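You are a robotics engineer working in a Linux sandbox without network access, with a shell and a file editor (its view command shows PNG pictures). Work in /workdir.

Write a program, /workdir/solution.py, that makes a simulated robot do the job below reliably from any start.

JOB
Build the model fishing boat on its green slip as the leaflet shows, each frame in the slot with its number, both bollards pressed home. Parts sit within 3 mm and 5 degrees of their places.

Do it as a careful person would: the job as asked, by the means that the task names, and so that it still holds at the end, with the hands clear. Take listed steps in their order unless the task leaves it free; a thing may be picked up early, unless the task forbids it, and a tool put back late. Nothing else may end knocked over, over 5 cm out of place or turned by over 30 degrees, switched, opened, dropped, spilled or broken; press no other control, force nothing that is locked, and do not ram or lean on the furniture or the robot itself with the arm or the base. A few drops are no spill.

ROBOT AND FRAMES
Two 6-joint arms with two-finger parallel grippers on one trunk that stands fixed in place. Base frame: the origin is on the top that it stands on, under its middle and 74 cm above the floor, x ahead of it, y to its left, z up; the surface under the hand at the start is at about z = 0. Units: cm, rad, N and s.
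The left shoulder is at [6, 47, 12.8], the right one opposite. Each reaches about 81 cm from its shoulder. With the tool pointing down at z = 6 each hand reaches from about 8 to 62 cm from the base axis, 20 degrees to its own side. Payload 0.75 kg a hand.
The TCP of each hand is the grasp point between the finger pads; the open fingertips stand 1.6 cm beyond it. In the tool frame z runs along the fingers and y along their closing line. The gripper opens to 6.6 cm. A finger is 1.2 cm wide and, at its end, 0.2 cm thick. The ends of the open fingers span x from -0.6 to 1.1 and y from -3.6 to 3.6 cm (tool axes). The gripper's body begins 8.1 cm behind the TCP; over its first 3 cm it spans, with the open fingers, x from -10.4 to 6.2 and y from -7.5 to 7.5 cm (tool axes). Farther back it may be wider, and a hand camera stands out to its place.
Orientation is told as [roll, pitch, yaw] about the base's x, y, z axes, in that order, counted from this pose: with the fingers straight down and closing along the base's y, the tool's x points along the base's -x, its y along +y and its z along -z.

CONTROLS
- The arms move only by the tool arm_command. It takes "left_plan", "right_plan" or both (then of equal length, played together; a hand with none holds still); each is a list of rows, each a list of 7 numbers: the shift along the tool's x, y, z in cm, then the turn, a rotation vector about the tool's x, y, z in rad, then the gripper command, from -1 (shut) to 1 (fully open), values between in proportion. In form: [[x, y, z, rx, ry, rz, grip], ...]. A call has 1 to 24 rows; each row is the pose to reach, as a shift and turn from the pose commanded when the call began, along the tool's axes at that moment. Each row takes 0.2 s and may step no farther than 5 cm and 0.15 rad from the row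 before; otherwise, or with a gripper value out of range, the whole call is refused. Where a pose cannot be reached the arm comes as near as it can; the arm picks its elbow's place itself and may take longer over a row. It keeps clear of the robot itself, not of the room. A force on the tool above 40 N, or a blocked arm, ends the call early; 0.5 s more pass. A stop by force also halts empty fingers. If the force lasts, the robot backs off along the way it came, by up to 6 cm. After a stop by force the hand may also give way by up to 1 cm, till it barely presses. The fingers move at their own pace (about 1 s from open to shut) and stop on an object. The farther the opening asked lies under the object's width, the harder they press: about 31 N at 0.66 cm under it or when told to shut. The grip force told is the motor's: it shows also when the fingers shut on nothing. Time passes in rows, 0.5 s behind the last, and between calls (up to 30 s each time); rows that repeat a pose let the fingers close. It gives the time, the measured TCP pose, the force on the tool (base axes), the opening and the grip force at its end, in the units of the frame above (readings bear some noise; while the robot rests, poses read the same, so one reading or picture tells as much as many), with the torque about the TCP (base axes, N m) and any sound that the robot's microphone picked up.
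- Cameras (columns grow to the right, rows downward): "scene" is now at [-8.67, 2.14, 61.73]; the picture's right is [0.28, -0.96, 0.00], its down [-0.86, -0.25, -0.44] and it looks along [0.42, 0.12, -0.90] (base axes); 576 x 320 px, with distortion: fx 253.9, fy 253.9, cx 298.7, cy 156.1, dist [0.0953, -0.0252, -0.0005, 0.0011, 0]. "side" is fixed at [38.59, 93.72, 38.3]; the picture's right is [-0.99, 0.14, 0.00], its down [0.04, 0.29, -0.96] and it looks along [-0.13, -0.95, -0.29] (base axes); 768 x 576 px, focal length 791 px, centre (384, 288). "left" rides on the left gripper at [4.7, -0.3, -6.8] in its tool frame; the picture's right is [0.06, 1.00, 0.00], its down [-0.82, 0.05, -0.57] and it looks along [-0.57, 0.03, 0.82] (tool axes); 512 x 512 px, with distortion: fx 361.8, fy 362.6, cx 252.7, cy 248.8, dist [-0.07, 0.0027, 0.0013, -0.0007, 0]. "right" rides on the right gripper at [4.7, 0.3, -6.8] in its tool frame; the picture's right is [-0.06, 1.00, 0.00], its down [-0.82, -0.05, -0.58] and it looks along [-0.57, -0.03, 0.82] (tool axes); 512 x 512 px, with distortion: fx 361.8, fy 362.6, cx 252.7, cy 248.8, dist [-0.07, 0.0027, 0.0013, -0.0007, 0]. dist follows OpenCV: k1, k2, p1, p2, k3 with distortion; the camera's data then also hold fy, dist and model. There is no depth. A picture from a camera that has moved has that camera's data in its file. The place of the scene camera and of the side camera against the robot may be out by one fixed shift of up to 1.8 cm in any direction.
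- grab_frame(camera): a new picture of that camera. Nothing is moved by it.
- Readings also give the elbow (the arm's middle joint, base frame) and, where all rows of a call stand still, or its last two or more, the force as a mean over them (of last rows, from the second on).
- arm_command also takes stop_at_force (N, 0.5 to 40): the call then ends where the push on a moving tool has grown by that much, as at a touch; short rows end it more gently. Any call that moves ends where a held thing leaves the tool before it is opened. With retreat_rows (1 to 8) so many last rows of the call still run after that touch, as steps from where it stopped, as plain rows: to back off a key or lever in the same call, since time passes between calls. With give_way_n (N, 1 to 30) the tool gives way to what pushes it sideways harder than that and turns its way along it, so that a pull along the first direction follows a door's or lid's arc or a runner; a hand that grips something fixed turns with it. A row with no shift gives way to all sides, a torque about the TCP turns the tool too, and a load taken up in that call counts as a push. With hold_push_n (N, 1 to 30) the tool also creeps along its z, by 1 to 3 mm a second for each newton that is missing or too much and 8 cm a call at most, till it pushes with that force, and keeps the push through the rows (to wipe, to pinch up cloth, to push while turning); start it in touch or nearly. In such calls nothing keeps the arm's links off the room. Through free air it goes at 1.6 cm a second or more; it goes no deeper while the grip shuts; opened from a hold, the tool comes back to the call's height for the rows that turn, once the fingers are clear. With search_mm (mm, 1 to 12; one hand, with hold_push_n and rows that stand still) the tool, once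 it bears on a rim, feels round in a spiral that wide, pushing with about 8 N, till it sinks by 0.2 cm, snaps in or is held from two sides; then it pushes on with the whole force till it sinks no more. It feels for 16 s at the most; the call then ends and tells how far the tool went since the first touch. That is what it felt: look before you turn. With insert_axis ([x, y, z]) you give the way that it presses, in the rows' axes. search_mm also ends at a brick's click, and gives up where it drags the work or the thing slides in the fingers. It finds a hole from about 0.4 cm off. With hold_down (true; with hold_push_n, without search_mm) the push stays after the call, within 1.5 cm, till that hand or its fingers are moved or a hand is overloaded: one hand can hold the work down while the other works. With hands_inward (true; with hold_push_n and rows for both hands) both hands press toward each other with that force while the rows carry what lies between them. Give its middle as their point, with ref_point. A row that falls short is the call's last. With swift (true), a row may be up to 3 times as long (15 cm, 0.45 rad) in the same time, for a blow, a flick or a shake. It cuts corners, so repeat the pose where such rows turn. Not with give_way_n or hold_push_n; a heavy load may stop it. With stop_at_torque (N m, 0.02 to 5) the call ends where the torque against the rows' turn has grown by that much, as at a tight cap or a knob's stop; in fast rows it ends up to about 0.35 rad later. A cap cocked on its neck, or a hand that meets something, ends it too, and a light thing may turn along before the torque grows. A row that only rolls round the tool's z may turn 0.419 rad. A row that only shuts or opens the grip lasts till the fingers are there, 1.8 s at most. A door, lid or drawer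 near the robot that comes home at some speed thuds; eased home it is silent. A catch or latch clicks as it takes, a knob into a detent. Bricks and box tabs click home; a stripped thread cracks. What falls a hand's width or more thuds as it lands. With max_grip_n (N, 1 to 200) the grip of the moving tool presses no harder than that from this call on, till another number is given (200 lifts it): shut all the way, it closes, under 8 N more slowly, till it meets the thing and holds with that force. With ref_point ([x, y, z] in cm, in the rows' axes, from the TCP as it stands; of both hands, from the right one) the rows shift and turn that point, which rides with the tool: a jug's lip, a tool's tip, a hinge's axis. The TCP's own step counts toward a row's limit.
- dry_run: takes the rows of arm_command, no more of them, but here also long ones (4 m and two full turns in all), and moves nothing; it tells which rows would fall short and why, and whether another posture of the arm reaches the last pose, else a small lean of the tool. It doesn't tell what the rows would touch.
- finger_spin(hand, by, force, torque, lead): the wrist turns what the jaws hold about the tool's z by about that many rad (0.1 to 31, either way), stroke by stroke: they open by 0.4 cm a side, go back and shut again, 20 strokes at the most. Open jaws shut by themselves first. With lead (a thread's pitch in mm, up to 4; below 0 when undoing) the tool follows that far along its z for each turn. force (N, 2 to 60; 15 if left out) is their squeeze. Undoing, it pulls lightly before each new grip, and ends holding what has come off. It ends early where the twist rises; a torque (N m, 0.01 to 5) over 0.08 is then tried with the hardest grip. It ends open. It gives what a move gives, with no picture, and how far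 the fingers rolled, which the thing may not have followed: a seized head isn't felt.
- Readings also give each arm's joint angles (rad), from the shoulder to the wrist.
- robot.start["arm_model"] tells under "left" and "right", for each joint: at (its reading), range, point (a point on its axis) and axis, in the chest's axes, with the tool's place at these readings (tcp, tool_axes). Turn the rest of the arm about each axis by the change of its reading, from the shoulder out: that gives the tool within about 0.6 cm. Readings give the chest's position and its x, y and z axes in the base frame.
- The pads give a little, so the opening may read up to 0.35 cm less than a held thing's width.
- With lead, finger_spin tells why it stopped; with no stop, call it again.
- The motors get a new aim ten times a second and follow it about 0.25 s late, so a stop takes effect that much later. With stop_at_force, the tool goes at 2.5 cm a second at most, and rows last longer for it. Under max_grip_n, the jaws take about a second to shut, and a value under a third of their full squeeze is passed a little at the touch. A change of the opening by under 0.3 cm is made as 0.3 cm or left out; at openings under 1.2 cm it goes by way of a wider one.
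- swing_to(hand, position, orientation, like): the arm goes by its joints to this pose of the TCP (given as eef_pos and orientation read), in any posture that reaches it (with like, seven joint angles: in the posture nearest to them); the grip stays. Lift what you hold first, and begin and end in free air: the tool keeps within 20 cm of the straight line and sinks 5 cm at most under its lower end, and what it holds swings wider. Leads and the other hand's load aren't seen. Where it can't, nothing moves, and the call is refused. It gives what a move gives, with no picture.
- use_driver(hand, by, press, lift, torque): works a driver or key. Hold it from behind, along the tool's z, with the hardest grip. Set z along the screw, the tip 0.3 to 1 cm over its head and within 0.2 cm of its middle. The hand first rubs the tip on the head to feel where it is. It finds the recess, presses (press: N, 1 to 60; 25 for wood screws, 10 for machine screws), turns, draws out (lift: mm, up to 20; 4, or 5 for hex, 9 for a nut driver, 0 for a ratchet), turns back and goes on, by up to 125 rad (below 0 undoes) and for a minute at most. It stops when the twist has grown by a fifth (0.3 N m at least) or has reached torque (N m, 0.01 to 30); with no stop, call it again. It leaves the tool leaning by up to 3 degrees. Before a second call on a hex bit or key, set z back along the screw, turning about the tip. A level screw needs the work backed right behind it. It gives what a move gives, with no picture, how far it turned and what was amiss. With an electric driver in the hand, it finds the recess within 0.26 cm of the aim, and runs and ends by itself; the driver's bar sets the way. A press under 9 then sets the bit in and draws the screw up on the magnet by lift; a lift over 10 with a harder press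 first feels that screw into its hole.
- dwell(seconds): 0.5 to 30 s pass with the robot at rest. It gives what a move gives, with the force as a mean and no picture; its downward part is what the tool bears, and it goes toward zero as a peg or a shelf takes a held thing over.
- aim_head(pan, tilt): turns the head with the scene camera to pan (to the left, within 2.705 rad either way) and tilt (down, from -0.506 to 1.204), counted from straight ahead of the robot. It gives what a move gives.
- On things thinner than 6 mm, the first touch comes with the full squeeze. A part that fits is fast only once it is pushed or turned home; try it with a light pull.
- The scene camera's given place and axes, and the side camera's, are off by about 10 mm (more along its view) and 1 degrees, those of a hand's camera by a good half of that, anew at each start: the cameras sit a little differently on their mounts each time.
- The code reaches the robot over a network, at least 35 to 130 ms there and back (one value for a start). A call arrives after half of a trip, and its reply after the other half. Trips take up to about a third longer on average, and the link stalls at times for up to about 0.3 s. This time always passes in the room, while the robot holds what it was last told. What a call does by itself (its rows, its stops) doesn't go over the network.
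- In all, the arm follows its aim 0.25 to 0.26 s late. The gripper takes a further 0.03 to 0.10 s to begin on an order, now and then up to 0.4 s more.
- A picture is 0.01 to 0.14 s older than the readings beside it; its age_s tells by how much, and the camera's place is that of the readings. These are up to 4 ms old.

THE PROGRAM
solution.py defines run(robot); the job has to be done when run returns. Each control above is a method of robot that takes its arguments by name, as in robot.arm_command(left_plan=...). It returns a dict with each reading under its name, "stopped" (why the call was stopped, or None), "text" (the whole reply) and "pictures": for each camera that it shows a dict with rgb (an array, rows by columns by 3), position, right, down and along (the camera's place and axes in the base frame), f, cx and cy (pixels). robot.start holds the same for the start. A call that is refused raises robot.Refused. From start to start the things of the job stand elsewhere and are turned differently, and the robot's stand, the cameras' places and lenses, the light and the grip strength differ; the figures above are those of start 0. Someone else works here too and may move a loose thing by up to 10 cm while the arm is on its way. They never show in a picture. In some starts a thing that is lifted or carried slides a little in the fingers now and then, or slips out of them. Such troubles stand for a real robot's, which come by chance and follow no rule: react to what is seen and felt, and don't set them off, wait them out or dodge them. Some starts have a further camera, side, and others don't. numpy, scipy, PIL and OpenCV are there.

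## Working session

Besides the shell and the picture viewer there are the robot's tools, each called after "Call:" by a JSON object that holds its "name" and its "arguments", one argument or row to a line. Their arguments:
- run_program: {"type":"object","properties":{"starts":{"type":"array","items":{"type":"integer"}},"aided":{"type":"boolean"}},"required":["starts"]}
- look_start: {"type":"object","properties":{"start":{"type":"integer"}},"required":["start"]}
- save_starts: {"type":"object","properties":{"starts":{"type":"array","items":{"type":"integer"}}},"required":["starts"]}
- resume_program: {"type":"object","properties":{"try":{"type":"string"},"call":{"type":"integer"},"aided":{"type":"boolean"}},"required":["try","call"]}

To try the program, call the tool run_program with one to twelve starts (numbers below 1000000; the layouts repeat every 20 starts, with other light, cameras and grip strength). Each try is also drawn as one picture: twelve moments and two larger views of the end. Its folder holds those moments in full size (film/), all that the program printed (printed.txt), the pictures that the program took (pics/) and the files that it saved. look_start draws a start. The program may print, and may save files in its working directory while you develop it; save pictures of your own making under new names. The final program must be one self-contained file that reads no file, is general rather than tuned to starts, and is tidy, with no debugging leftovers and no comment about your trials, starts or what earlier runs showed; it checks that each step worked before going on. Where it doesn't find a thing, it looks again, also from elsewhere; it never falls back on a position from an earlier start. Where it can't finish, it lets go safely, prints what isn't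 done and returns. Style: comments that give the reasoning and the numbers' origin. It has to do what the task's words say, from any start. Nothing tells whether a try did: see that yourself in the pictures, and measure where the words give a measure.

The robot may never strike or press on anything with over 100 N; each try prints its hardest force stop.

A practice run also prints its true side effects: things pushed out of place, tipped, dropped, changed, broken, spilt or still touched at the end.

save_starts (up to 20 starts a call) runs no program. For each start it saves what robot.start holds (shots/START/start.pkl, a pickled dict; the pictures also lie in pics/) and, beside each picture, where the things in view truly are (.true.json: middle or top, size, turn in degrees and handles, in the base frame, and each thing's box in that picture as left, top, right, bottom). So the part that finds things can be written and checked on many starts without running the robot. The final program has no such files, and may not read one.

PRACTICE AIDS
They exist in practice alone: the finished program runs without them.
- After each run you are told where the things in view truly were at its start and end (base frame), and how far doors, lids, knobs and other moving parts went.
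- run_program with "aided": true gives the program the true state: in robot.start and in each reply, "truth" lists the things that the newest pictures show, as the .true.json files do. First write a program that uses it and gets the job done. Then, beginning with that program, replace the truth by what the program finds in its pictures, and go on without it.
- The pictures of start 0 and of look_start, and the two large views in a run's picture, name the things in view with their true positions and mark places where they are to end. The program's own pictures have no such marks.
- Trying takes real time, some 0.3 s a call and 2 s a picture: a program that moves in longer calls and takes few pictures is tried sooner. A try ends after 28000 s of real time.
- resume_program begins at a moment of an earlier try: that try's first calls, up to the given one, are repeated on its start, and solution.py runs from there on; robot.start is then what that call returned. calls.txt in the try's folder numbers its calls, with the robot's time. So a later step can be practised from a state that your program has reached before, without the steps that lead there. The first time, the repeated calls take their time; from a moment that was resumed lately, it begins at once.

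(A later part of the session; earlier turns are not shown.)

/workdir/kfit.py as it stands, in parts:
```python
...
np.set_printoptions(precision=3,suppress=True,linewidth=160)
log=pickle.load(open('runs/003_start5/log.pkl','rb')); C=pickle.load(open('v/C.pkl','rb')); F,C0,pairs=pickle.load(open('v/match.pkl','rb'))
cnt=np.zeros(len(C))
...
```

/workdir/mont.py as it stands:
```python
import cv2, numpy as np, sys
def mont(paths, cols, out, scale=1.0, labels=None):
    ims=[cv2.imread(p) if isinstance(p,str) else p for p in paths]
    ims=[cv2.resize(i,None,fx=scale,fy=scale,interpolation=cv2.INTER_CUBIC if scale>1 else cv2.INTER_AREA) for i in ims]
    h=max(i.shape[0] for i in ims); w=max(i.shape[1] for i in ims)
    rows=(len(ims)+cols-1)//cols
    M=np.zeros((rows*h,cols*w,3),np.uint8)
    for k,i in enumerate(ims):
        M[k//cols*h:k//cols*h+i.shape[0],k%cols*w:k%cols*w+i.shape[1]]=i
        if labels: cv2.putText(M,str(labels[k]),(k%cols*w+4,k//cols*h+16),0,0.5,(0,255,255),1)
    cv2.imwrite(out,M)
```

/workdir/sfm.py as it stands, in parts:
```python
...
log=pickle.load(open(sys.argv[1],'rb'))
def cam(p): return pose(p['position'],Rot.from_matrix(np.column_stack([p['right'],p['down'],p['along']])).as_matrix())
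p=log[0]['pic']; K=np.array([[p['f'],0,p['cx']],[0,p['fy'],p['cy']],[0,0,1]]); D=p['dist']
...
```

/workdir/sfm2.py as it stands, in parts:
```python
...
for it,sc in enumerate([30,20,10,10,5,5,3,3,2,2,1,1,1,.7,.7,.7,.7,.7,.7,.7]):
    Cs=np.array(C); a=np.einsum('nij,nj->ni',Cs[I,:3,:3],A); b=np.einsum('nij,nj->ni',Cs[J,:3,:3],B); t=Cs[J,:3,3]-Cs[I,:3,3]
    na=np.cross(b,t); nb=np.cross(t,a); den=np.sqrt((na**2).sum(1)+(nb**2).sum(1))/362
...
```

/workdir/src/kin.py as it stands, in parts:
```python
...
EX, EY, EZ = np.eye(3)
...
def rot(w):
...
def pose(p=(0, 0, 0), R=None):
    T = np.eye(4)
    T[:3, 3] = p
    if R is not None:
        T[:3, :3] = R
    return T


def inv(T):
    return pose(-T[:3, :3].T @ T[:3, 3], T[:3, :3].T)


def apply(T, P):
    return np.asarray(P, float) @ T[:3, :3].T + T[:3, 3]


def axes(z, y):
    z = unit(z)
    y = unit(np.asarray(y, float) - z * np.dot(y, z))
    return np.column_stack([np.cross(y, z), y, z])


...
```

View /workdir/v/a.png

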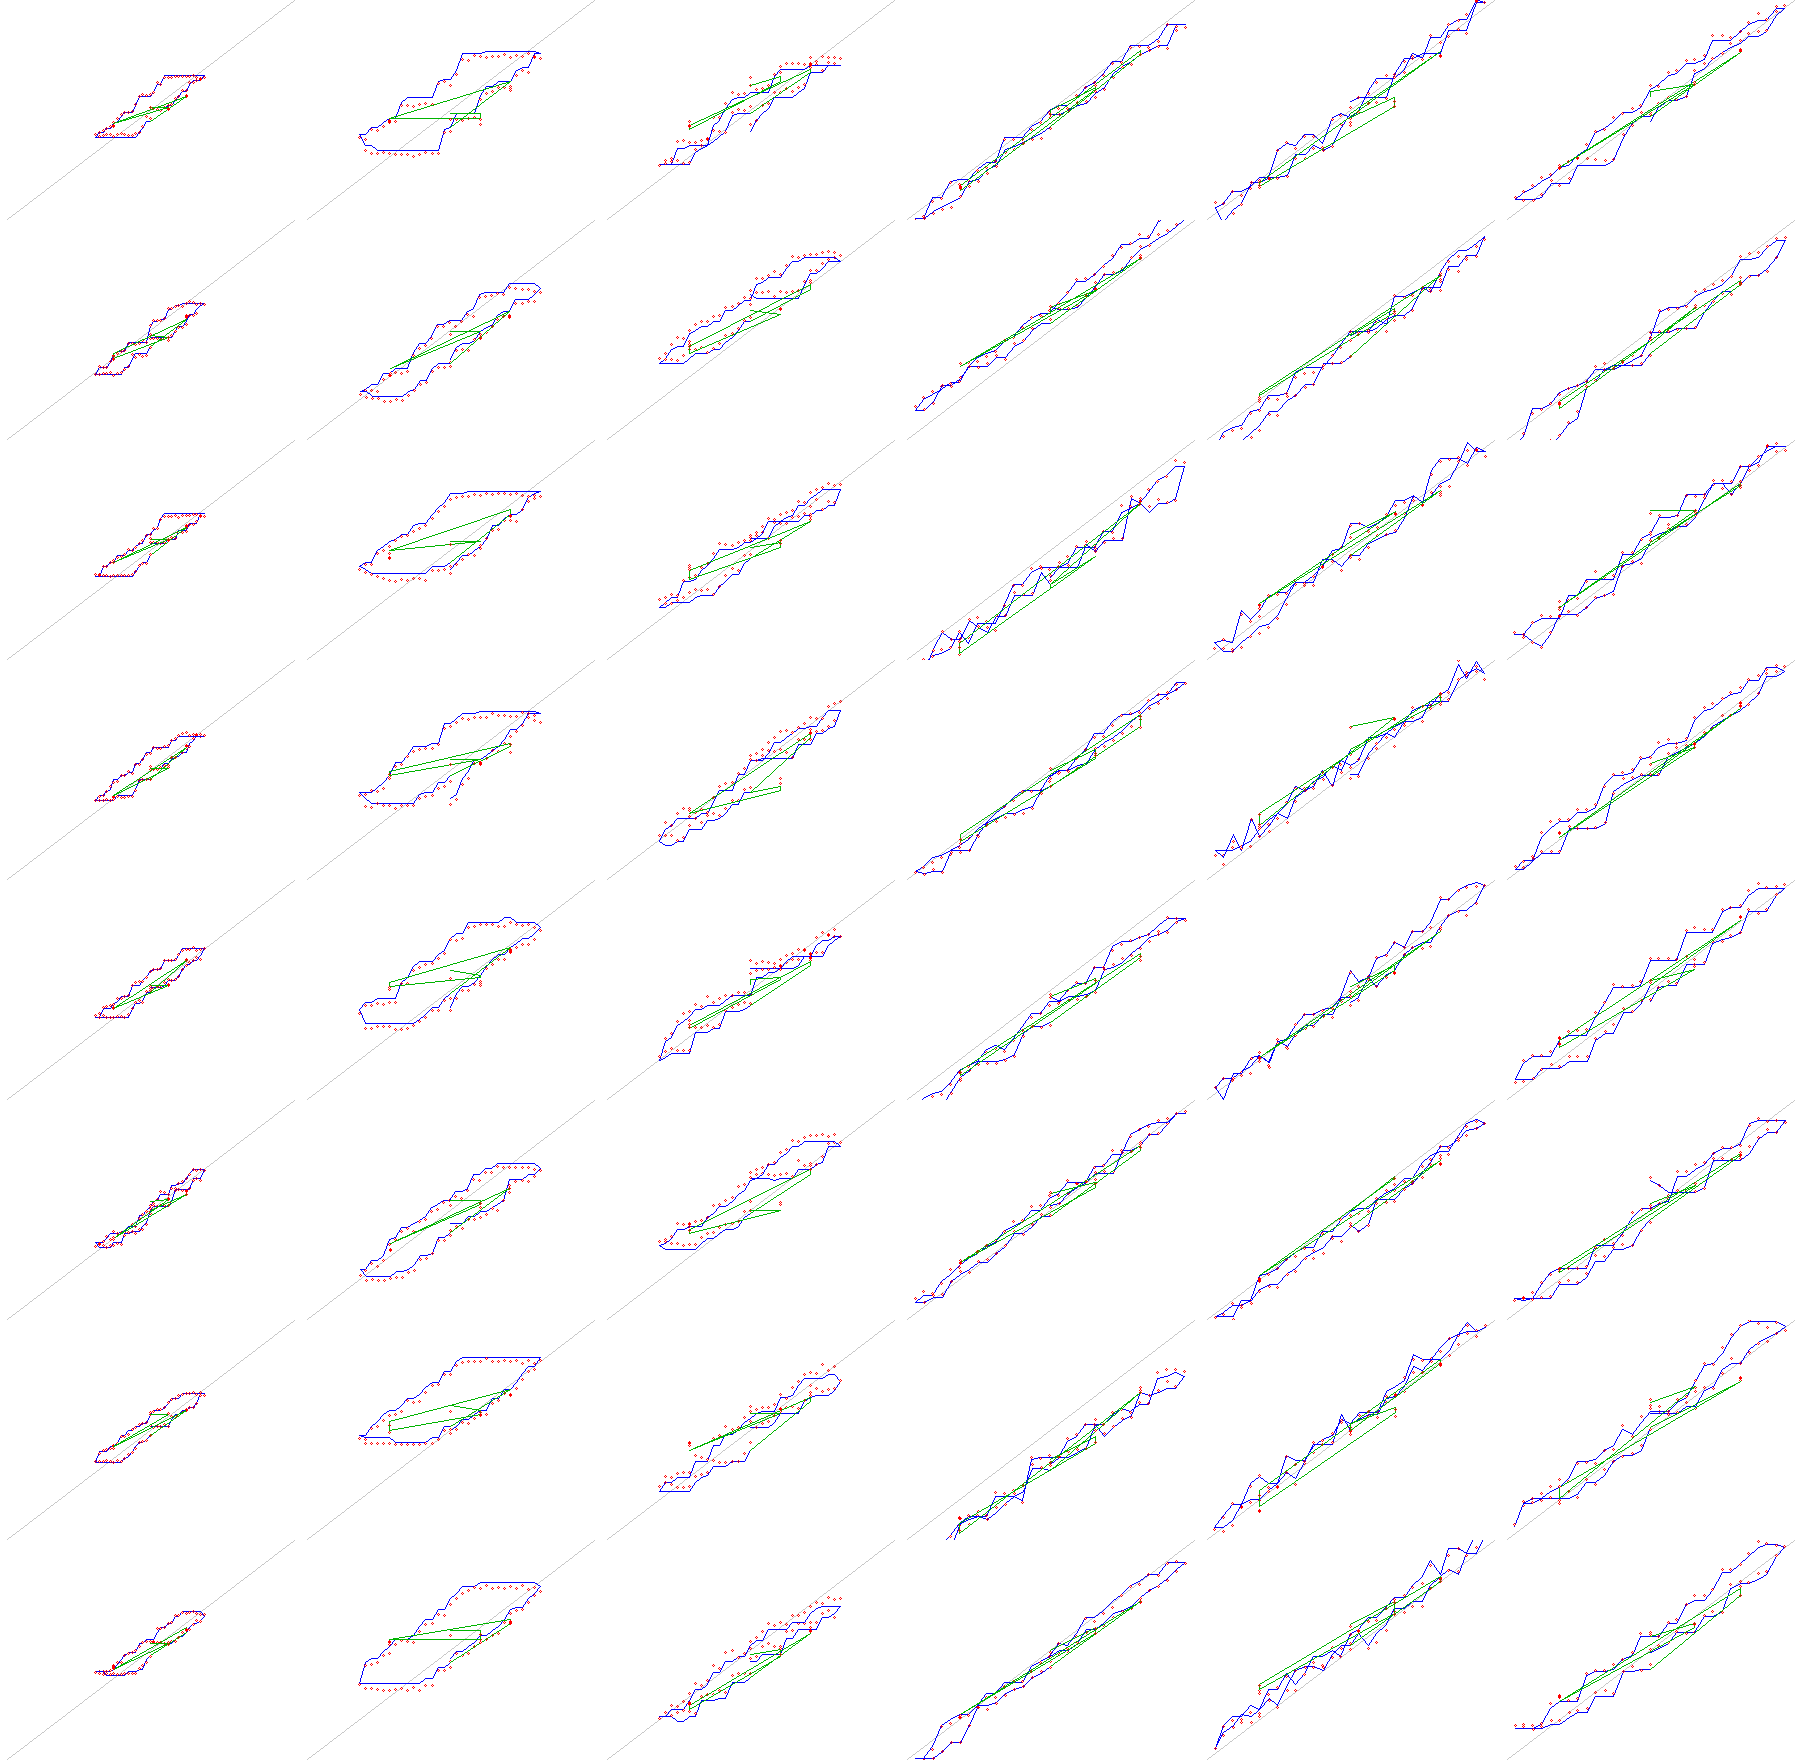

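```bash
cd /workdir; cat > src/mesh.py <<'EOF'
import numpy as np
from kin import *

COLOURS = dict(table=(150, 112, 78), board=(200, 170, 125), ply=(215, 170, 105), deck=(235, 212, 160),
               redwood=(160, 72, 48), slip=(88, 122, 98), block=(220, 172, 118), walnut=(100, 62, 48),
               white=(235, 230, 222), glass=(50, 52, 54), roof=(200, 55, 48), hatch=(58, 112, 78),
               ochre=(190, 130, 30), black=(48, 46, 48), spar=(190, 135, 80), robot=(30, 27, 25), unknown=(0, 0, 0),
               dot1=(135, 65, 140), dot2=(55, 105, 175), dot3=(65, 140, 60), dot4=(225, 190, 40),
               dot5=(235, 120, 30), dot6=(200, 45, 30))
PAINT = {name: i for i, name in enumerate(COLOURS)}
LOG_COLOUR = np.log(np.array(list(COLOURS.values()), float) + 12)


def ears(poly):
    left = list(range(len(poly)))
    turn = lambda a, b, c: (b[0] - a[0]) * (c[1] - a[1]) - (b[1] - a[1]) * (c[0] - a[0])
    sense = np.sign(sum(turn(poly[0], poly[i], poly[i + 1]) for i in range(1, len(poly) - 1)))
    out = []
    while len(left) > 3:
        best = None
        for k in range(len(left)):
            tri = [left[k - 1], left[k], left[(k + 1) % len(left)]]
            a, b, c = poly[tri]
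            if sense * turn(a, b, c) <= 1e-7:
                continue
            rest = poly[[i for i in left if i not in tri]].T
            inside = np.min([sense * turn(a, b, rest), sense * turn(b, c, rest), sense * turn(c, a, rest)], 0) > -1e-7
            size = np.linalg.norm(a - c)
            if not inside.any() and (best is None or size < best[0]):
                best = size, k, tri
        if best is None:
            break
        out.append(best[2])
        del left[best[1]]
    return out + [left[:3]]


class Mesh:
    def __init__(self):
        self.V, self.F, self.paint, self.sure = np.zeros((0, 3)), [], [], []

    def loft(self, loops, paint, tube=False, sure=True):
        loops = np.array(loops, float)
        m, n = loops.shape[:2]
        paints = [paint] * m if isinstance(paint, str) else paint
        F, P = [], []
        for k in range(m if tube else m - 1):
            a, b = k * n, (k + 1) % m * n
            for i in range(n):
                j = (i + 1) % n
                F += [(a + i, a + j, b + j), (a + i, b + j, b + i)]
                P += [paints[k]] * 2
        for k in () if tube else (0, m - 1):
            flat = np.delete(loops[k], np.argmin(np.ptp(loops[k], axis=0)), axis=1)
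            for t in ears(flat) if k == 0 or m > 1 else []:
                F.append(tuple(k * n + i for i in (t[::-1] if k == 0 else t)))
                P.append(paints[max(k - 1, 0)])
        V, F = loops.reshape(-1, 3), np.array(F)
        if np.linalg.det(V[F]).sum() < 0:
            F = F[:, ::-1]
        self.F += list(F + len(self.V))
        self.V = np.vstack([self.V, V])
        self.paint += [PAINT[p] for p in P]
        self.sure += [sure] * len(F)
        return self

    def prism(self, outline, axis, lo, hi, paint, **kw):
        return self.loft([np.insert(np.array(outline, float), axis, h, axis=1) for h in (lo, hi)], paint, **kw)

    def box(self, x, y, dx, dy, lo, hi, paint, **kw):
        return self.prism(rect(dx, dy) + (x, y), 2, lo, hi, paint, **kw)

    def stack(self, x, y, levels, paint, **kw):
        return self.loft([np.insert(o + (x, y), 2, z, axis=1) for o, z in levels], paint, **kw)

    def turned(self, x, y, profile, paint, **kw):
        return self.stack(x, y, [(circle(r), z) for r, z in profile], paint, **kw)

    def socket(self, x, y, outer, inner, lo, hi, paint):
        return self.stack(x, y, [(outer, lo), (outer, hi), (inner, hi), (inner, lo)], paint, tube=True)

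    def done(self):
        self.F, self.paint, self.sure = np.array(self.F), np.array(self.paint), np.array(self.sure)
        a, b, c = self.V[self.F].transpose(1, 0, 2)
        N = np.cross(b - a, c - a)
        self.N = N / np.linalg.norm(N, axis=1, keepdims=True).clip(1e-9)
        beside = {}
        for f, tri in enumerate(self.F.tolist()):
            for k in range(3):
                beside.setdefault(tuple(sorted((tri[k], tri[k - 1]))), []).append(f)
        E = np.array([list(e) + f for e, f in beside.items() if len(f) == 2 and self.sure[f[0]]], int).reshape(-1, 4)
        flat = (self.N[E[:, 2]] * self.N[E[:, 3]]).sum(1)
        repainted = self.paint[E[:, 2]] != self.paint[E[:, 3]]
        keep = (flat < 0.9999) | repainted
        self.E, self.sharp = E[keep], ((flat < 0.6) | repainted)[keep]
        self.centre = (self.V.min(0) + self.V.max(0)) / 2
        self.radius = np.linalg.norm(self.V - self.centre, axis=1).max()
        return self


SIDES = 16


def circle(r):
    a = np.arange(SIDES) * 2 * np.pi / SIDES
    return np.column_stack([np.cos(a), np.sin(a)]) * r * 1.01


def square(half):
    c = circle(1)
    return c / np.abs(c).max(1, keepdims=True) * half


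def rect(dx, dy):
    return np.array([(1, 1), (-1, 1), (-1, -1), (1, -1)]) * (dx / 2, dy / 2)


def mirrored(half):
    return list(half) + [(-a, b) for a, b in half[::-1]]
EOF
cat > src/kit.py <<'EOF'
from mesh import *
import json, os
D = dict(bx0=-5.5,bx1=26.5,by=42.0,slx=9.0,sly=36.0,slz=2.7,bkz=4.5,bkw=2.3,fby=-8.8,fbl=3.6,fsl=2.1,aby=8.5,abl=4.6,asl=3.1,sw=0.56,
  kx=23.3,krg=0.32,krw=0.8,krz=2.3,kral=4.2,krfl=3.0,frg=0.32,frw=0.8,frl=4.4,frz=2.0,ssx=6.8,ssw=0.8,ssl=1.6,
  mh=1.8,mhz=2.4,mhr=0.44,bh=1.8,bhz=1.7,bhr=0.35,hrx=11.5,hry0=-23.6,hry1=-25.6,hrl=2.4,rrx=20.5,rry0=-32.9,rry1=-36.1,rrl=3.2,rw=0.6,
  ksw=0.29,ksz=3.4,kc=0.15,kst=14.0,ksk=3.4,kst2=4.8,kpa=15.8,kpf=-15.75,kb1=-12.2,kb2y=-14.6,kb2z=1.1,kb3y=-16.2,kb3z=3.7,kb4y=-16.9,kb4z=6.0,kdz=2.0,kdr=0.62,tal=3.0,tfl=2.0,
  fsw=0.28,fsz=2.6,fny=2.65,fnw=0.45,fnz=4.4,fc=0.12,fdz=3.85,fdr=0.65,
  f1p=1.2,f2p=1.7,f3p=2.2,f4p=2.8,f5p=2.2,f6p=1.6,f1d=6.0,f2d=6.0,f3d=5.7,f4d=5.4,f5d=5.7,f6d=6.0,
  d0=0.75,d1y=-11.0,d1=2.95,d2=4.6,d3=5.35,d4=5.6,d5=5.25,d6=4.45,d7y=14.0,d7=3.7,d8=2.7,dnw=0.28,dna=15.75,dnf=-15.85,
  pay=13.9,pfy=-13.1,pw=0.8,pz=1.2,pr=0.31,say=10.7,sfy=-9.3,sr=0.82,sri=0.43,sz=1.8,
  ply=5.2,plw=4.1,pll=5.3,plz=0.9,plc=0.15,pgy=0.05,pgr=0.42,pgz=1.6,pgc=0.12,cy=-4.6,cw=4.0,cl=4.4,ct=0.4,cz=1.6,
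  wt=0.3,rz=0.6,rpw=4.1,rpl=5.3,hz=0.6,hpw=3.1,hpl=3.5,fur=0.95,fuz=4.6,
  bpr=0.3,bpz=0.75,bbr=0.5,bbz=1.75,bcr=0.65,bcz=2.1,mtr=0.3,mtz=2.0,mr=0.4)
if os.path.exists('/workdir/dims.json'): D.update(json.load(open('/workdir/dims.json')))
SLOT_Y = {n: -11.0 + 4.4 * (n - 1) for n in range(1, 7)}
FRAME_HALF = {1: 2.7, 2: 4.3, 3: 5.1, 4: 5.4, 5: 4.9, 6: 4.1}
RACK_ORDER = (1, 6, 4, 2, 5, 3)
def build(D):
    class d: pass
    for k,v in D.items(): setattr(d,k,v)
    M={}
    b=Mesh()
    b.box(10,0,160,160,-1,0,'table',sure=False)
    b.box((d.bx0+d.bx1)/2,0,d.bx1-d.bx0,2*d.by,0,0.9,'board')
    b.box(0,0,d.slx,d.sly,0.9,d.slz,'slip')
    b.socket(0,d.fby,rect(d.bkw,d.fbl),rect(d.sw,d.fsl),d.slz,d.bkz,'block')
    b.socket(0,d.aby,rect(d.bkw,d.abl),rect(d.sw,d.asl),d.slz,d.bkz,'block')
    for s in (-1,1):
        b.box(d.kx+s*(d.krg+d.krw/2),d.aby,d.krw,d.kral,0.9,d.krz,'board'); b.box(d.kx+s*(d.krg+d.krw/2),d.fby,d.krw,d.krfl,0.9,d.krz,'board')
        for k in range(6): b.box(-2.5+5.2*k+s*(d.frg+d.frw/2),33.5,d.frw,d.frl,0.9,d.frz,'board')
        for y in (20.8,24.4): b.box(12.5+s*d.ssx,y,d.ssw,d.ssl,0.9,1.8,'board')
    for y in (-22.5,-27.5): b.socket(2,y,square(d.mh/2),circle(d.mhr),0.9,d.mhz,'board')
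    for y in (-32.5,-37.5): b.socket(2,y,square(d.bh/2),circle(d.bhr),0.9,d.bhz,'board')
    for y in (d.hry0,d.hry1): b.box(d.hrx,y,d.hrl,d.rw,0.9,1.5,'board')
    for y in (d.rry0,d.rry1): b.box(d.rrx,y,d.rrl,d.rw,0.9,1.5,'board')
    M['board']=b
    # keel: origin on its underside amidships
    o=[(d.kst,0),(d.kst,d.ksk),(17.0,d.kst2),(17.0,7.05),(16.85,7.2),(d.kpa+.15,7.2),(d.kpa,7.05),(d.kpa,6)]
    for n in range(6,0,-1):
        y=SLOT_Y[n]; w=d.ksw; o+=[(y+w+d.kc,6),(y+w,6-d.kc*1.5),(y+w,d.ksz),(y-w,d.ksz),(y-w,6-d.kc*1.5),(y-w-d.kc,6)]
    o+=[(d.kpf,6),(d.kpf,7.05),(d.kpf-.15,7.2),(-17.05,7.2),(-17.2,7.05),(d.kb4y,d.kb4z),(d.kb3y,d.kb3z),(d.kb2y,d.kb2z),(d.kb1,0)]
    for y,l in ((d.fby,d.tfl),(d.aby,d.tal)): o+=[(y-l/2,0),(y-l/2,-1.6),(y-l/2+.2,-1.8),(y+l/2-.2,-1.8),(y+l/2,-1.6),(y+l/2,0)]
    k=Mesh().prism(o,0,-.25,.25,'ply')
    for n in range(1,7): k.prism(circle(d.kdr)+(SLOT_Y[n],d.kdz),0,-.26,.26,f'dot{n}')
    M['keel']=k
    for n in range(1,7):
        W=FRAME_HALF[n]; p=D[f'f{n}p']; dep=D[f'f{n}d']
        half=[(d.fsw,d.fsz),(d.fsw,0.25),(d.fsw+.15,0)]+[(W*(1-((5.2-z)/dep)**p)**(1/p),z) for z in (0,.3,.8,1.5,2.4,3.3,4.2,5.2)]
        if n>1: half+=[(d.fny+d.fnw+d.fc,5.2),(d.fny+d.fnw,5.0),(d.fny+d.fnw,d.fnz),(d.fny-d.fnw,d.fnz),(d.fny-d.fnw,5.0),(d.fny-d.fnw-d.fc,5.2)]
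        M[f'frame{n}']=Mesh().prism(mirrored(half),1,-.25,.25,'ply').prism(circle(d.fdr)+(0,d.fdz),1,-.26,.26,f'dot{n}')
    M['stringer']=Mesh().box(0,0,.8,20.4,0,.8,'walnut')
    half=[(d.dnw,d.dnf),(d.dnw,-16.8),(d.d0,-16.8),(d.d1,d.d1y),(d.d2,-6.6),(d.d3,-2.2),(d.d4,2.2),(d.d5,6.6),(d.d6,11),(d.d7,d.d7y),(d.d8,16.8),(d.dnw,16.8),(d.dnw,d.dna)]
    k=Mesh().prism(mirrored(half),2,0,.4,'deck')
    for y in (d.pay,d.pfy): k.socket(0,y,square(d.pw),circle(d.pr),.4,d.pz,'redwood')
    for y in (d.say,d.sfy): k.socket(0,y,circle(d.sr),circle(d.sri),.4,d.sz,'redwood')
    k.stack(0,d.ply,[(rect(d.plw,d.pll),.4),(rect(d.plw,d.pll),d.plz-d.plc),(rect(d.plw-2*d.plc,d.pll-2*d.plc),d.plz)],'redwood')
    k.turned(0,d.pgy,[(d.pgr,.4),(d.pgr,d.pgz-.2),(d.pgr-d.pgc,d.pgz)],'redwood')
    k.socket(0,d.cy,rect(d.cw,d.cl),rect(d.cw-2*d.ct,d.cl-2*d.ct),.4,d.cz,'redwood')
    M['deck']=k
    M['wheelhouse']=Mesh().socket(0,0,rect(4.8,6),rect(4.8-2*d.wt,6-2*d.wt),0,4.2,'white')
    M['roof']=Mesh().box(0,0,5.4,6.6,d.rz,1.2,'roof').box(0,0,d.rpw,d.rpl,0,d.rz,'spar')
    M['hatch']=Mesh().box(0,0,4.4,4.8,d.hz,1.2,'hatch').box(0,0,d.hpw,d.hpl,0,d.hz,'spar')
    M['funnel']=Mesh().turned(0,0,[(d.fur,0),(d.fur,d.fuz),(1,d.fuz+.01),(1,5.7),(.9,5.8)],['ochre','black','black','black'])
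    M['bollard']=Mesh().turned(0,0,[(d.bpr-.12,0),(d.bpr,.2),(d.bpr,d.bpz),(d.bbr,d.bpz),(d.bbr,d.bbz),(d.bcr,d.bbz),(d.bcr,d.bcz-.12),(d.bcr-.15,d.bcz)],'black')
    for name,h,tip in (('tall mast',12.5,'white'),('short mast',9.0,'black')):
        M[name]=Mesh().turned(0,0,[(d.mr-.12,0),(d.mr,.2),(d.mr,h*.5),(d.mtr+.03,h-d.mtz),(d.mtr,h-.1),(d.mtr-.08,h)],['spar','spar','spar',tip,tip])
    return M
def rest_poses():
    P={'keel':pose([D['kx'],0,2.7]),'deck':pose([13.7,0,1.8]),'tall mast':pose([2,-22.5,.9]),'short mast':pose([2,-27.5,.9])}
    for k,n in enumerate(RACK_ORDER): P[f'frame{n}']=pose([-2.5+5.2*k,33.5,.9],rot(EZ*np.pi/2))
    for k,y in enumerate((20.8,24.4)): P[f'stringer{k+1}']=pose([12.5,y,1.8],rot(EZ*np.pi/2))
    return P
EOF
cat > src/sight.py <<'EOF'
import cv2
from mesh import *


class Picture:
    def __init__(self, data):
        self.rgb = data['rgb']
        self.soft = cv2.GaussianBlur(self.rgb.astype(np.float32), (0, 0), 0.7)
        self.f = np.array([data['f'], data.get('fy', data['f'])])
        self.c = np.array([data['cx'], data['cy']])
        self.dist = np.array(data.get('dist', np.zeros(5)), float)
        self.size = np.array(self.rgb.shape[1::-1])
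        self.told = pose(data['position'], Rot.from_matrix(
            np.column_stack([data['right'], data['down'], data['along']])).as_matrix())
        self.span = np.abs(self.rays(np.array([[0, 0], self.size]))[:, :2]).max(0)

    def project(self, Q):
        x, y = (Q[:, :2] / Q[:, 2:].clip(1e-3)).T
        k1, k2, p1, p2, k3 = self.dist
        r2 = (x * x + y * y).clip(max=3)
        s = 1 + r2 * (k1 + r2 * (k2 + r2 * k3))
        return np.column_stack([x * s + 2 * p1 * x * y + p2 * (r2 + 2 * x * x),
                                y * s + 2 * p2 * x * y + p1 * (r2 + 2 * y * y)]) * self.f + self.c

    def rays(self, uv):
        flat = (np.asarray(uv, float).reshape(-1, 1, 2) - self.c) / self.f
        return np.insert(cv2.undistortPoints(flat, np.eye(3), self.dist)[:, 0], 2, 1, axis=1)


class View:
    """The meshes as one camera sees them."""

    def __init__(self, picture, camera, bodies):
        self.picture, self.camera = picture, camera
        to_camera = inv(camera)
        self.names, tris, paints, ups, owners, edges, ends, owner = [], [], [], [], [], [], [], []
        self.walls = np.array([[1, 0, picture.span[0]], [-1, 0, picture.span[0]],
                               [0, 1, picture.span[1]], [0, -1, picture.span[1]]])
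        self.walls /= np.linalg.norm(self.walls, axis=1, keepdims=True)
        for name, mesh, T in bodies:
            C = to_camera @ T
            if (self.walls @ apply(C, mesh.centre)).min() < -mesh.radius:
                continue
            V = apply(C, mesh.V)
            front = ((mesh.N @ C[:3, :3].T) * V[mesh.F[:, 0]]).sum(1) < 0
            a, b = front[mesh.E[:, 2]], front[mesh.E[:, 3]]
            E = mesh.E[(a != b) | (a & b & mesh.sharp), :2]
            tris.append(V[mesh.F[front]])
            paints.append(mesh.paint[front])
            ups.append(mesh.N[front] @ T[2, :3])
            owners.append(np.full(front.sum(), len(self.names)))
            edges.append(V[E])
            ends.append(E)
            owner.append(np.full(len(E), len(self.names)))
            self.names.append(name)
        tris = np.concatenate(tris)
        keep = (tris @ self.walls.T).max(1).min(1) > 0
        self.tris, self.paint, self.up, self.tri_owner = tris[keep], *(np.concatenate(x)[keep] for x in (paints, ups, owners))
        self.edges, self.ends, self.edge_owner = map(np.concatenate, (edges, ends, owner))
        a, b, c = self.tris.transpose(1, 0, 2)
        self.sides = np.stack([np.cross(b, a), np.cross(c, b), np.cross(a, c)], 1)
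        self.volume = (self.sides[:, 0] * c).sum(1)
        flat = self.tris[..., :2] / self.tris[..., 2:].clip(1e-3)
        self.lo, self.hi = flat.min(1).astype(np.float32), flat.max(1).astype(np.float32)

    def cast(self, rays, shifts=(0,), margin=0.0):
        """Depth and face of the first hit of each ray, for each of a few small shifts of the rays."""
        x, y = rays[:, :1].astype(np.float32), rays[:, 1:2].astype(np.float32)
        lo, hi = self.lo - np.float32(margin), self.hi + np.float32(margin)
        i, f = np.nonzero((x > lo[:, 0]) & (x < hi[:, 0]) & (y > lo[:, 1]) & (y < hi[:, 1]))
        out = []
        for shift in shifts:
            w = np.einsum('nij,nj->ni', self.sides[f], (rays + shift)[i])
            hit = w.min(1) >= 0
            z = self.volume[f[hit]] / w[hit].sum(1).clip(1e-12)
            order = np.argsort(-z)
            depth, face = np.full(len(rays), 1e3), np.full(len(rays), -1)
            depth[i[hit][order]], face[i[hit][order]] = z[order], f[hit][order]
            out.append((depth, face))
        return out

    def shade(self, face):
        return LOG_COLOUR[self.paint[face]] + np.log(0.5 + 0.5 * self.up[face].clip(-0.4, 1))[:, None]

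    def sample(self, spacing=5.0):
        """Points on the visible edges, with what the model expects on either side."""
        pic = self.picture
        A, B = self.edges[:, 0], self.edges[:, 1]
        da, db = A @ self.walls.T - 0.02, B @ self.walls.T - 0.02
        cut = da / np.where(da == db, 1, da - db)
        t0, t1 = np.where(da < 0, cut, 0).max(1), np.where(db < 0, cut, 1).min(1)
        e = np.flatnonzero((t1 > t0) & ~((da < 0) & (db < 0)).any(1))
        A, B, t0, t1 = A[e], B[e], t0[e], t1[e]
        P0, P1 = A + (B - A) * t0[:, None], A + (B - A) * t1[:, None]
        length = np.linalg.norm(P0[:, :2] / P0[:, 2:] - P1[:, :2] / P1[:, 2:], axis=1) * pic.f[0]
        count = np.diff(np.round(np.r_[0, np.cumsum(length / spacing)])).astype(int)
        k = np.repeat(np.arange(len(e)), count)
        s = (np.arange(len(k)) - (np.cumsum(count) - count)[k] + 0.5) / count[k]
        s = s * P0[k, 2] / (s * P0[k, 2] + (1 - s) * P1[k, 2])
        t = t0[k] + (t1 - t0)[k] * s
        along = (B - A)[k]
        Q = A[k] + along * t[:, None]
        uv = pic.project(Q)
        ok = (uv > 4).all(1) & (uv < pic.size - 5).all(1) & (Q[:, 2] > 1.5)
        k, t, along, Q, uv = k[ok], t[ok], along[ok], Q[ok], uv[ok]
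        motion = np.stack([pic.project(Q + 1e-3 * axis) - uv for axis in np.eye(3)], 2) * 1e3
        normal = np.einsum('nij,nj->ni', motion, along)[:, ::-1] * (1, -1)
        normal /= np.linalg.norm(normal, axis=1, keepdims=True).clip(1e-9)
        step = np.insert(normal * 2.0 / pic.f, 2, 0, axis=1)
        (depth, _), (z0, f0), (z1, f1) = self.cast(Q / Q[:, 2:], (0, -step, step), 2.5 / pic.f[0])
        owner = self.edge_owner[e[k]]
        hidden = (depth < Q[:, 2] - 0.04)
        for z, f in ((z0, f0), (z1, f1)):
            hidden |= (z < Q[:, 2] - 0.6) & (self.tri_owner[f] != owner)
        unknown = (f0 < 0) | (f1 < 0) | (self.paint[f0] == PAINT['unknown']) | (self.paint[f1] == PAINT['unknown'])
        expect = np.where(unknown[:, None], 0, self.shade(f1) - self.shade(f0))
        blank = ~unknown & (np.abs(expect).max(1) < 0.03) & (np.abs(z1 - z0) < 0.4) & (np.abs(self.up[f0]) > 0.9)
        ok = ~hidden & ~blank
        pull = np.einsum('nij,ni->nj', motion, normal) @ self.camera[:3, :3].T
        P = apply(self.camera, Q)
        return dict(uv=uv[ok], normal=normal[ok], expect=expect[ok], owner=owner[ok], P=P[ok], unknown=unknown[ok],
                    twist=np.hstack([pull, np.cross(P, pull)])[ok], ends=self.ends[e[k]][ok], t=t[ok])


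def edge_profiles(picture, S, reach):
    """How much the picture looks like each sample's edge at each offset along its normal."""
    d = np.arange(-reach - 2, reach + 3, dtype=np.float32)
    n = S['normal'].astype(np.float32)
    line = S['uv'].astype(np.float32)[:, None] + n[:, None] * d[:, None]
    side = (n[:, ::-1] * np.float32((1.5, -1.5)))[:, None]
    I = sum(cv2.remap(picture.soft, line + k * side, None, cv2.INTER_LINEAR, borderMode=cv2.BORDER_REPLICATE)
            for k in (-1, 0, 1)) / 3
    level = (I[:, 4:] + I[:, :-4]) / 2 + 12
    G = (I[:, 3:-1] - I[:, 1:-3]) / level
    light = G.mean(2)
    tint = G - light[..., None]
    want_light = S['expect'].mean(1)
    want_tint = S['expect'] - want_light[:, None]
    tinted = np.linalg.norm(want_tint, axis=1)
    by_tint = np.einsum('ndc,nc->nd', tint, 2.0 * want_tint / tinted.clip(0.2)[:, None])
    by_tint[S['unknown']] = np.linalg.norm(tint[S['unknown']], axis=2)
    trust = ((np.abs(want_light) - 0.1) / 0.4).clip(0, 1)[:, None]
    by_light = np.maximum(light * np.sign(want_light)[:, None] * (0.7 + 0.3 * trust), np.abs(light) * 0.7 * (1 - trust))
    strength = (by_tint + by_light * (1 - 0.6 * (tinted / 0.4).clip(0, 1))[:, None]).clip(0)
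    raw = strength * level.mean(2)
    mid, before, after = raw[:, 1:-1], raw[:, :-2], raw[:, 2:]
    peak = (mid > before) & (mid >= after)
    where = d[3:-3] + 0.5 * (before - after) / np.minimum(before + after - 2 * mid, -1e-6) * peak
    s = strength[:, 1:-1]
    return where, np.where(peak, s * s / (s * s + 0.08 ** 2), 0)


def match(where, score, offset, width):
    """The likeliest edge near each predicted offset, and its weight."""
    fit = score * np.exp(-0.5 * ((where - offset[:, None]) / np.reshape(width, (-1, 1))) ** 2)
    k = fit.argmax(1)
    rows = np.arange(len(k))
    best = fit[rows, k]
    return where[rows, k], best * best / (fit.sum(1) + 1e-6)
EOF
cat > batch.py <<'EOF'
import sys,pickle,cv2,numpy as np,time,json
sys.path.insert(0,'src')
from sight import *
import kit
from mont import mont
from scipy.sparse import coo_matrix
np.set_printoptions(precision=3,suppress=True,linewidth=160)
def overlay(pic,S,m=None,w=None,sc=2):
    im=cv2.resize(np.ascontiguousarray(pic.rgb[...,::-1]),None,fx=sc,fy=sc,interpolation=cv2.INTER_CUBIC)
    for i,u in enumerate(S['uv']):
        p=(u+.5)*sc-.5; t=S['normal'][i][::-1]*(1,-1)*sc*1.2
        c=(255,255,0) if w is None else ((0,255,0) if w[i]>.3 and abs(m[i])<1 else (0,0,255))
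        cv2.line(im,tuple(((p-t)*16).astype(int)),tuple(((p+t)*16).astype(int)),c,1,cv2.LINE_AA,4)
    return np.ascontiguousarray(im[::-1,::-1])
def kind(n): return n[:-1] if n[:-1] in ('stringer','bollard') else n
def start5():
    P=kit.rest_poses(); P['board']=np.eye(4)
    def put(c,yaw,h,R=np.eye(3)): R=R@rot(EZ*np.radians(yaw+90)); return pose(np.array(c)-[23,0,0]-R[:,2]*h/2,R)
    P['wheelhouse']=put([45,-22.7,3],-99,4.2); P['roof']=put([48.4,-39.5,1.5],132,1.2); P['funnel']=put([28.4,-37.5,3.8],0,5.8)
    P['hatch']=put([34.5,-27.7,1.8],140,1.2,rot(EX*0.15))
    P['bollard1']=pose([-4.45,-28.85,1.25],axes([.68,.72,.15],EZ))
    return P
if __name__=='__main__':
    log=pickle.load(open('runs/003_start5/log.pkl','rb')); C=[pose([-23,0,0])@c for c in pickle.load(open('v/C4.pkl','rb'))]
    M={k:m.done() for k,m in kit.build(kit.D).items()}; P=start5(); ims=[]
    for k in eval(sys.argv[1]):
        pic=Picture(log[k]['pic']); t=time.time(); v=View(pic,C[k],[(n,M[kind(n)],T) for n,T in P.items()]); S=v.sample(); t1=time.time(); wh,sc=edge_profiles(pic,S,6); print(len(v.tris),len(S['uv']),t1-t,time.time()-t1)
        ims.append(overlay(pic,S))
    mont(ims,2,'v/a.png',.9)
EOF
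python3 batch.py "[3,25,47,7]"
```

```text
1376 2285 0.03411698341369629 0.0047948360443115234
1242 1619 0.018231868743896484 0.0031197071075439453
630 1688 0.01689934730529785 0.0033011436462402344
1105 1869 0.020414352416992188 0.003909111022949219
```

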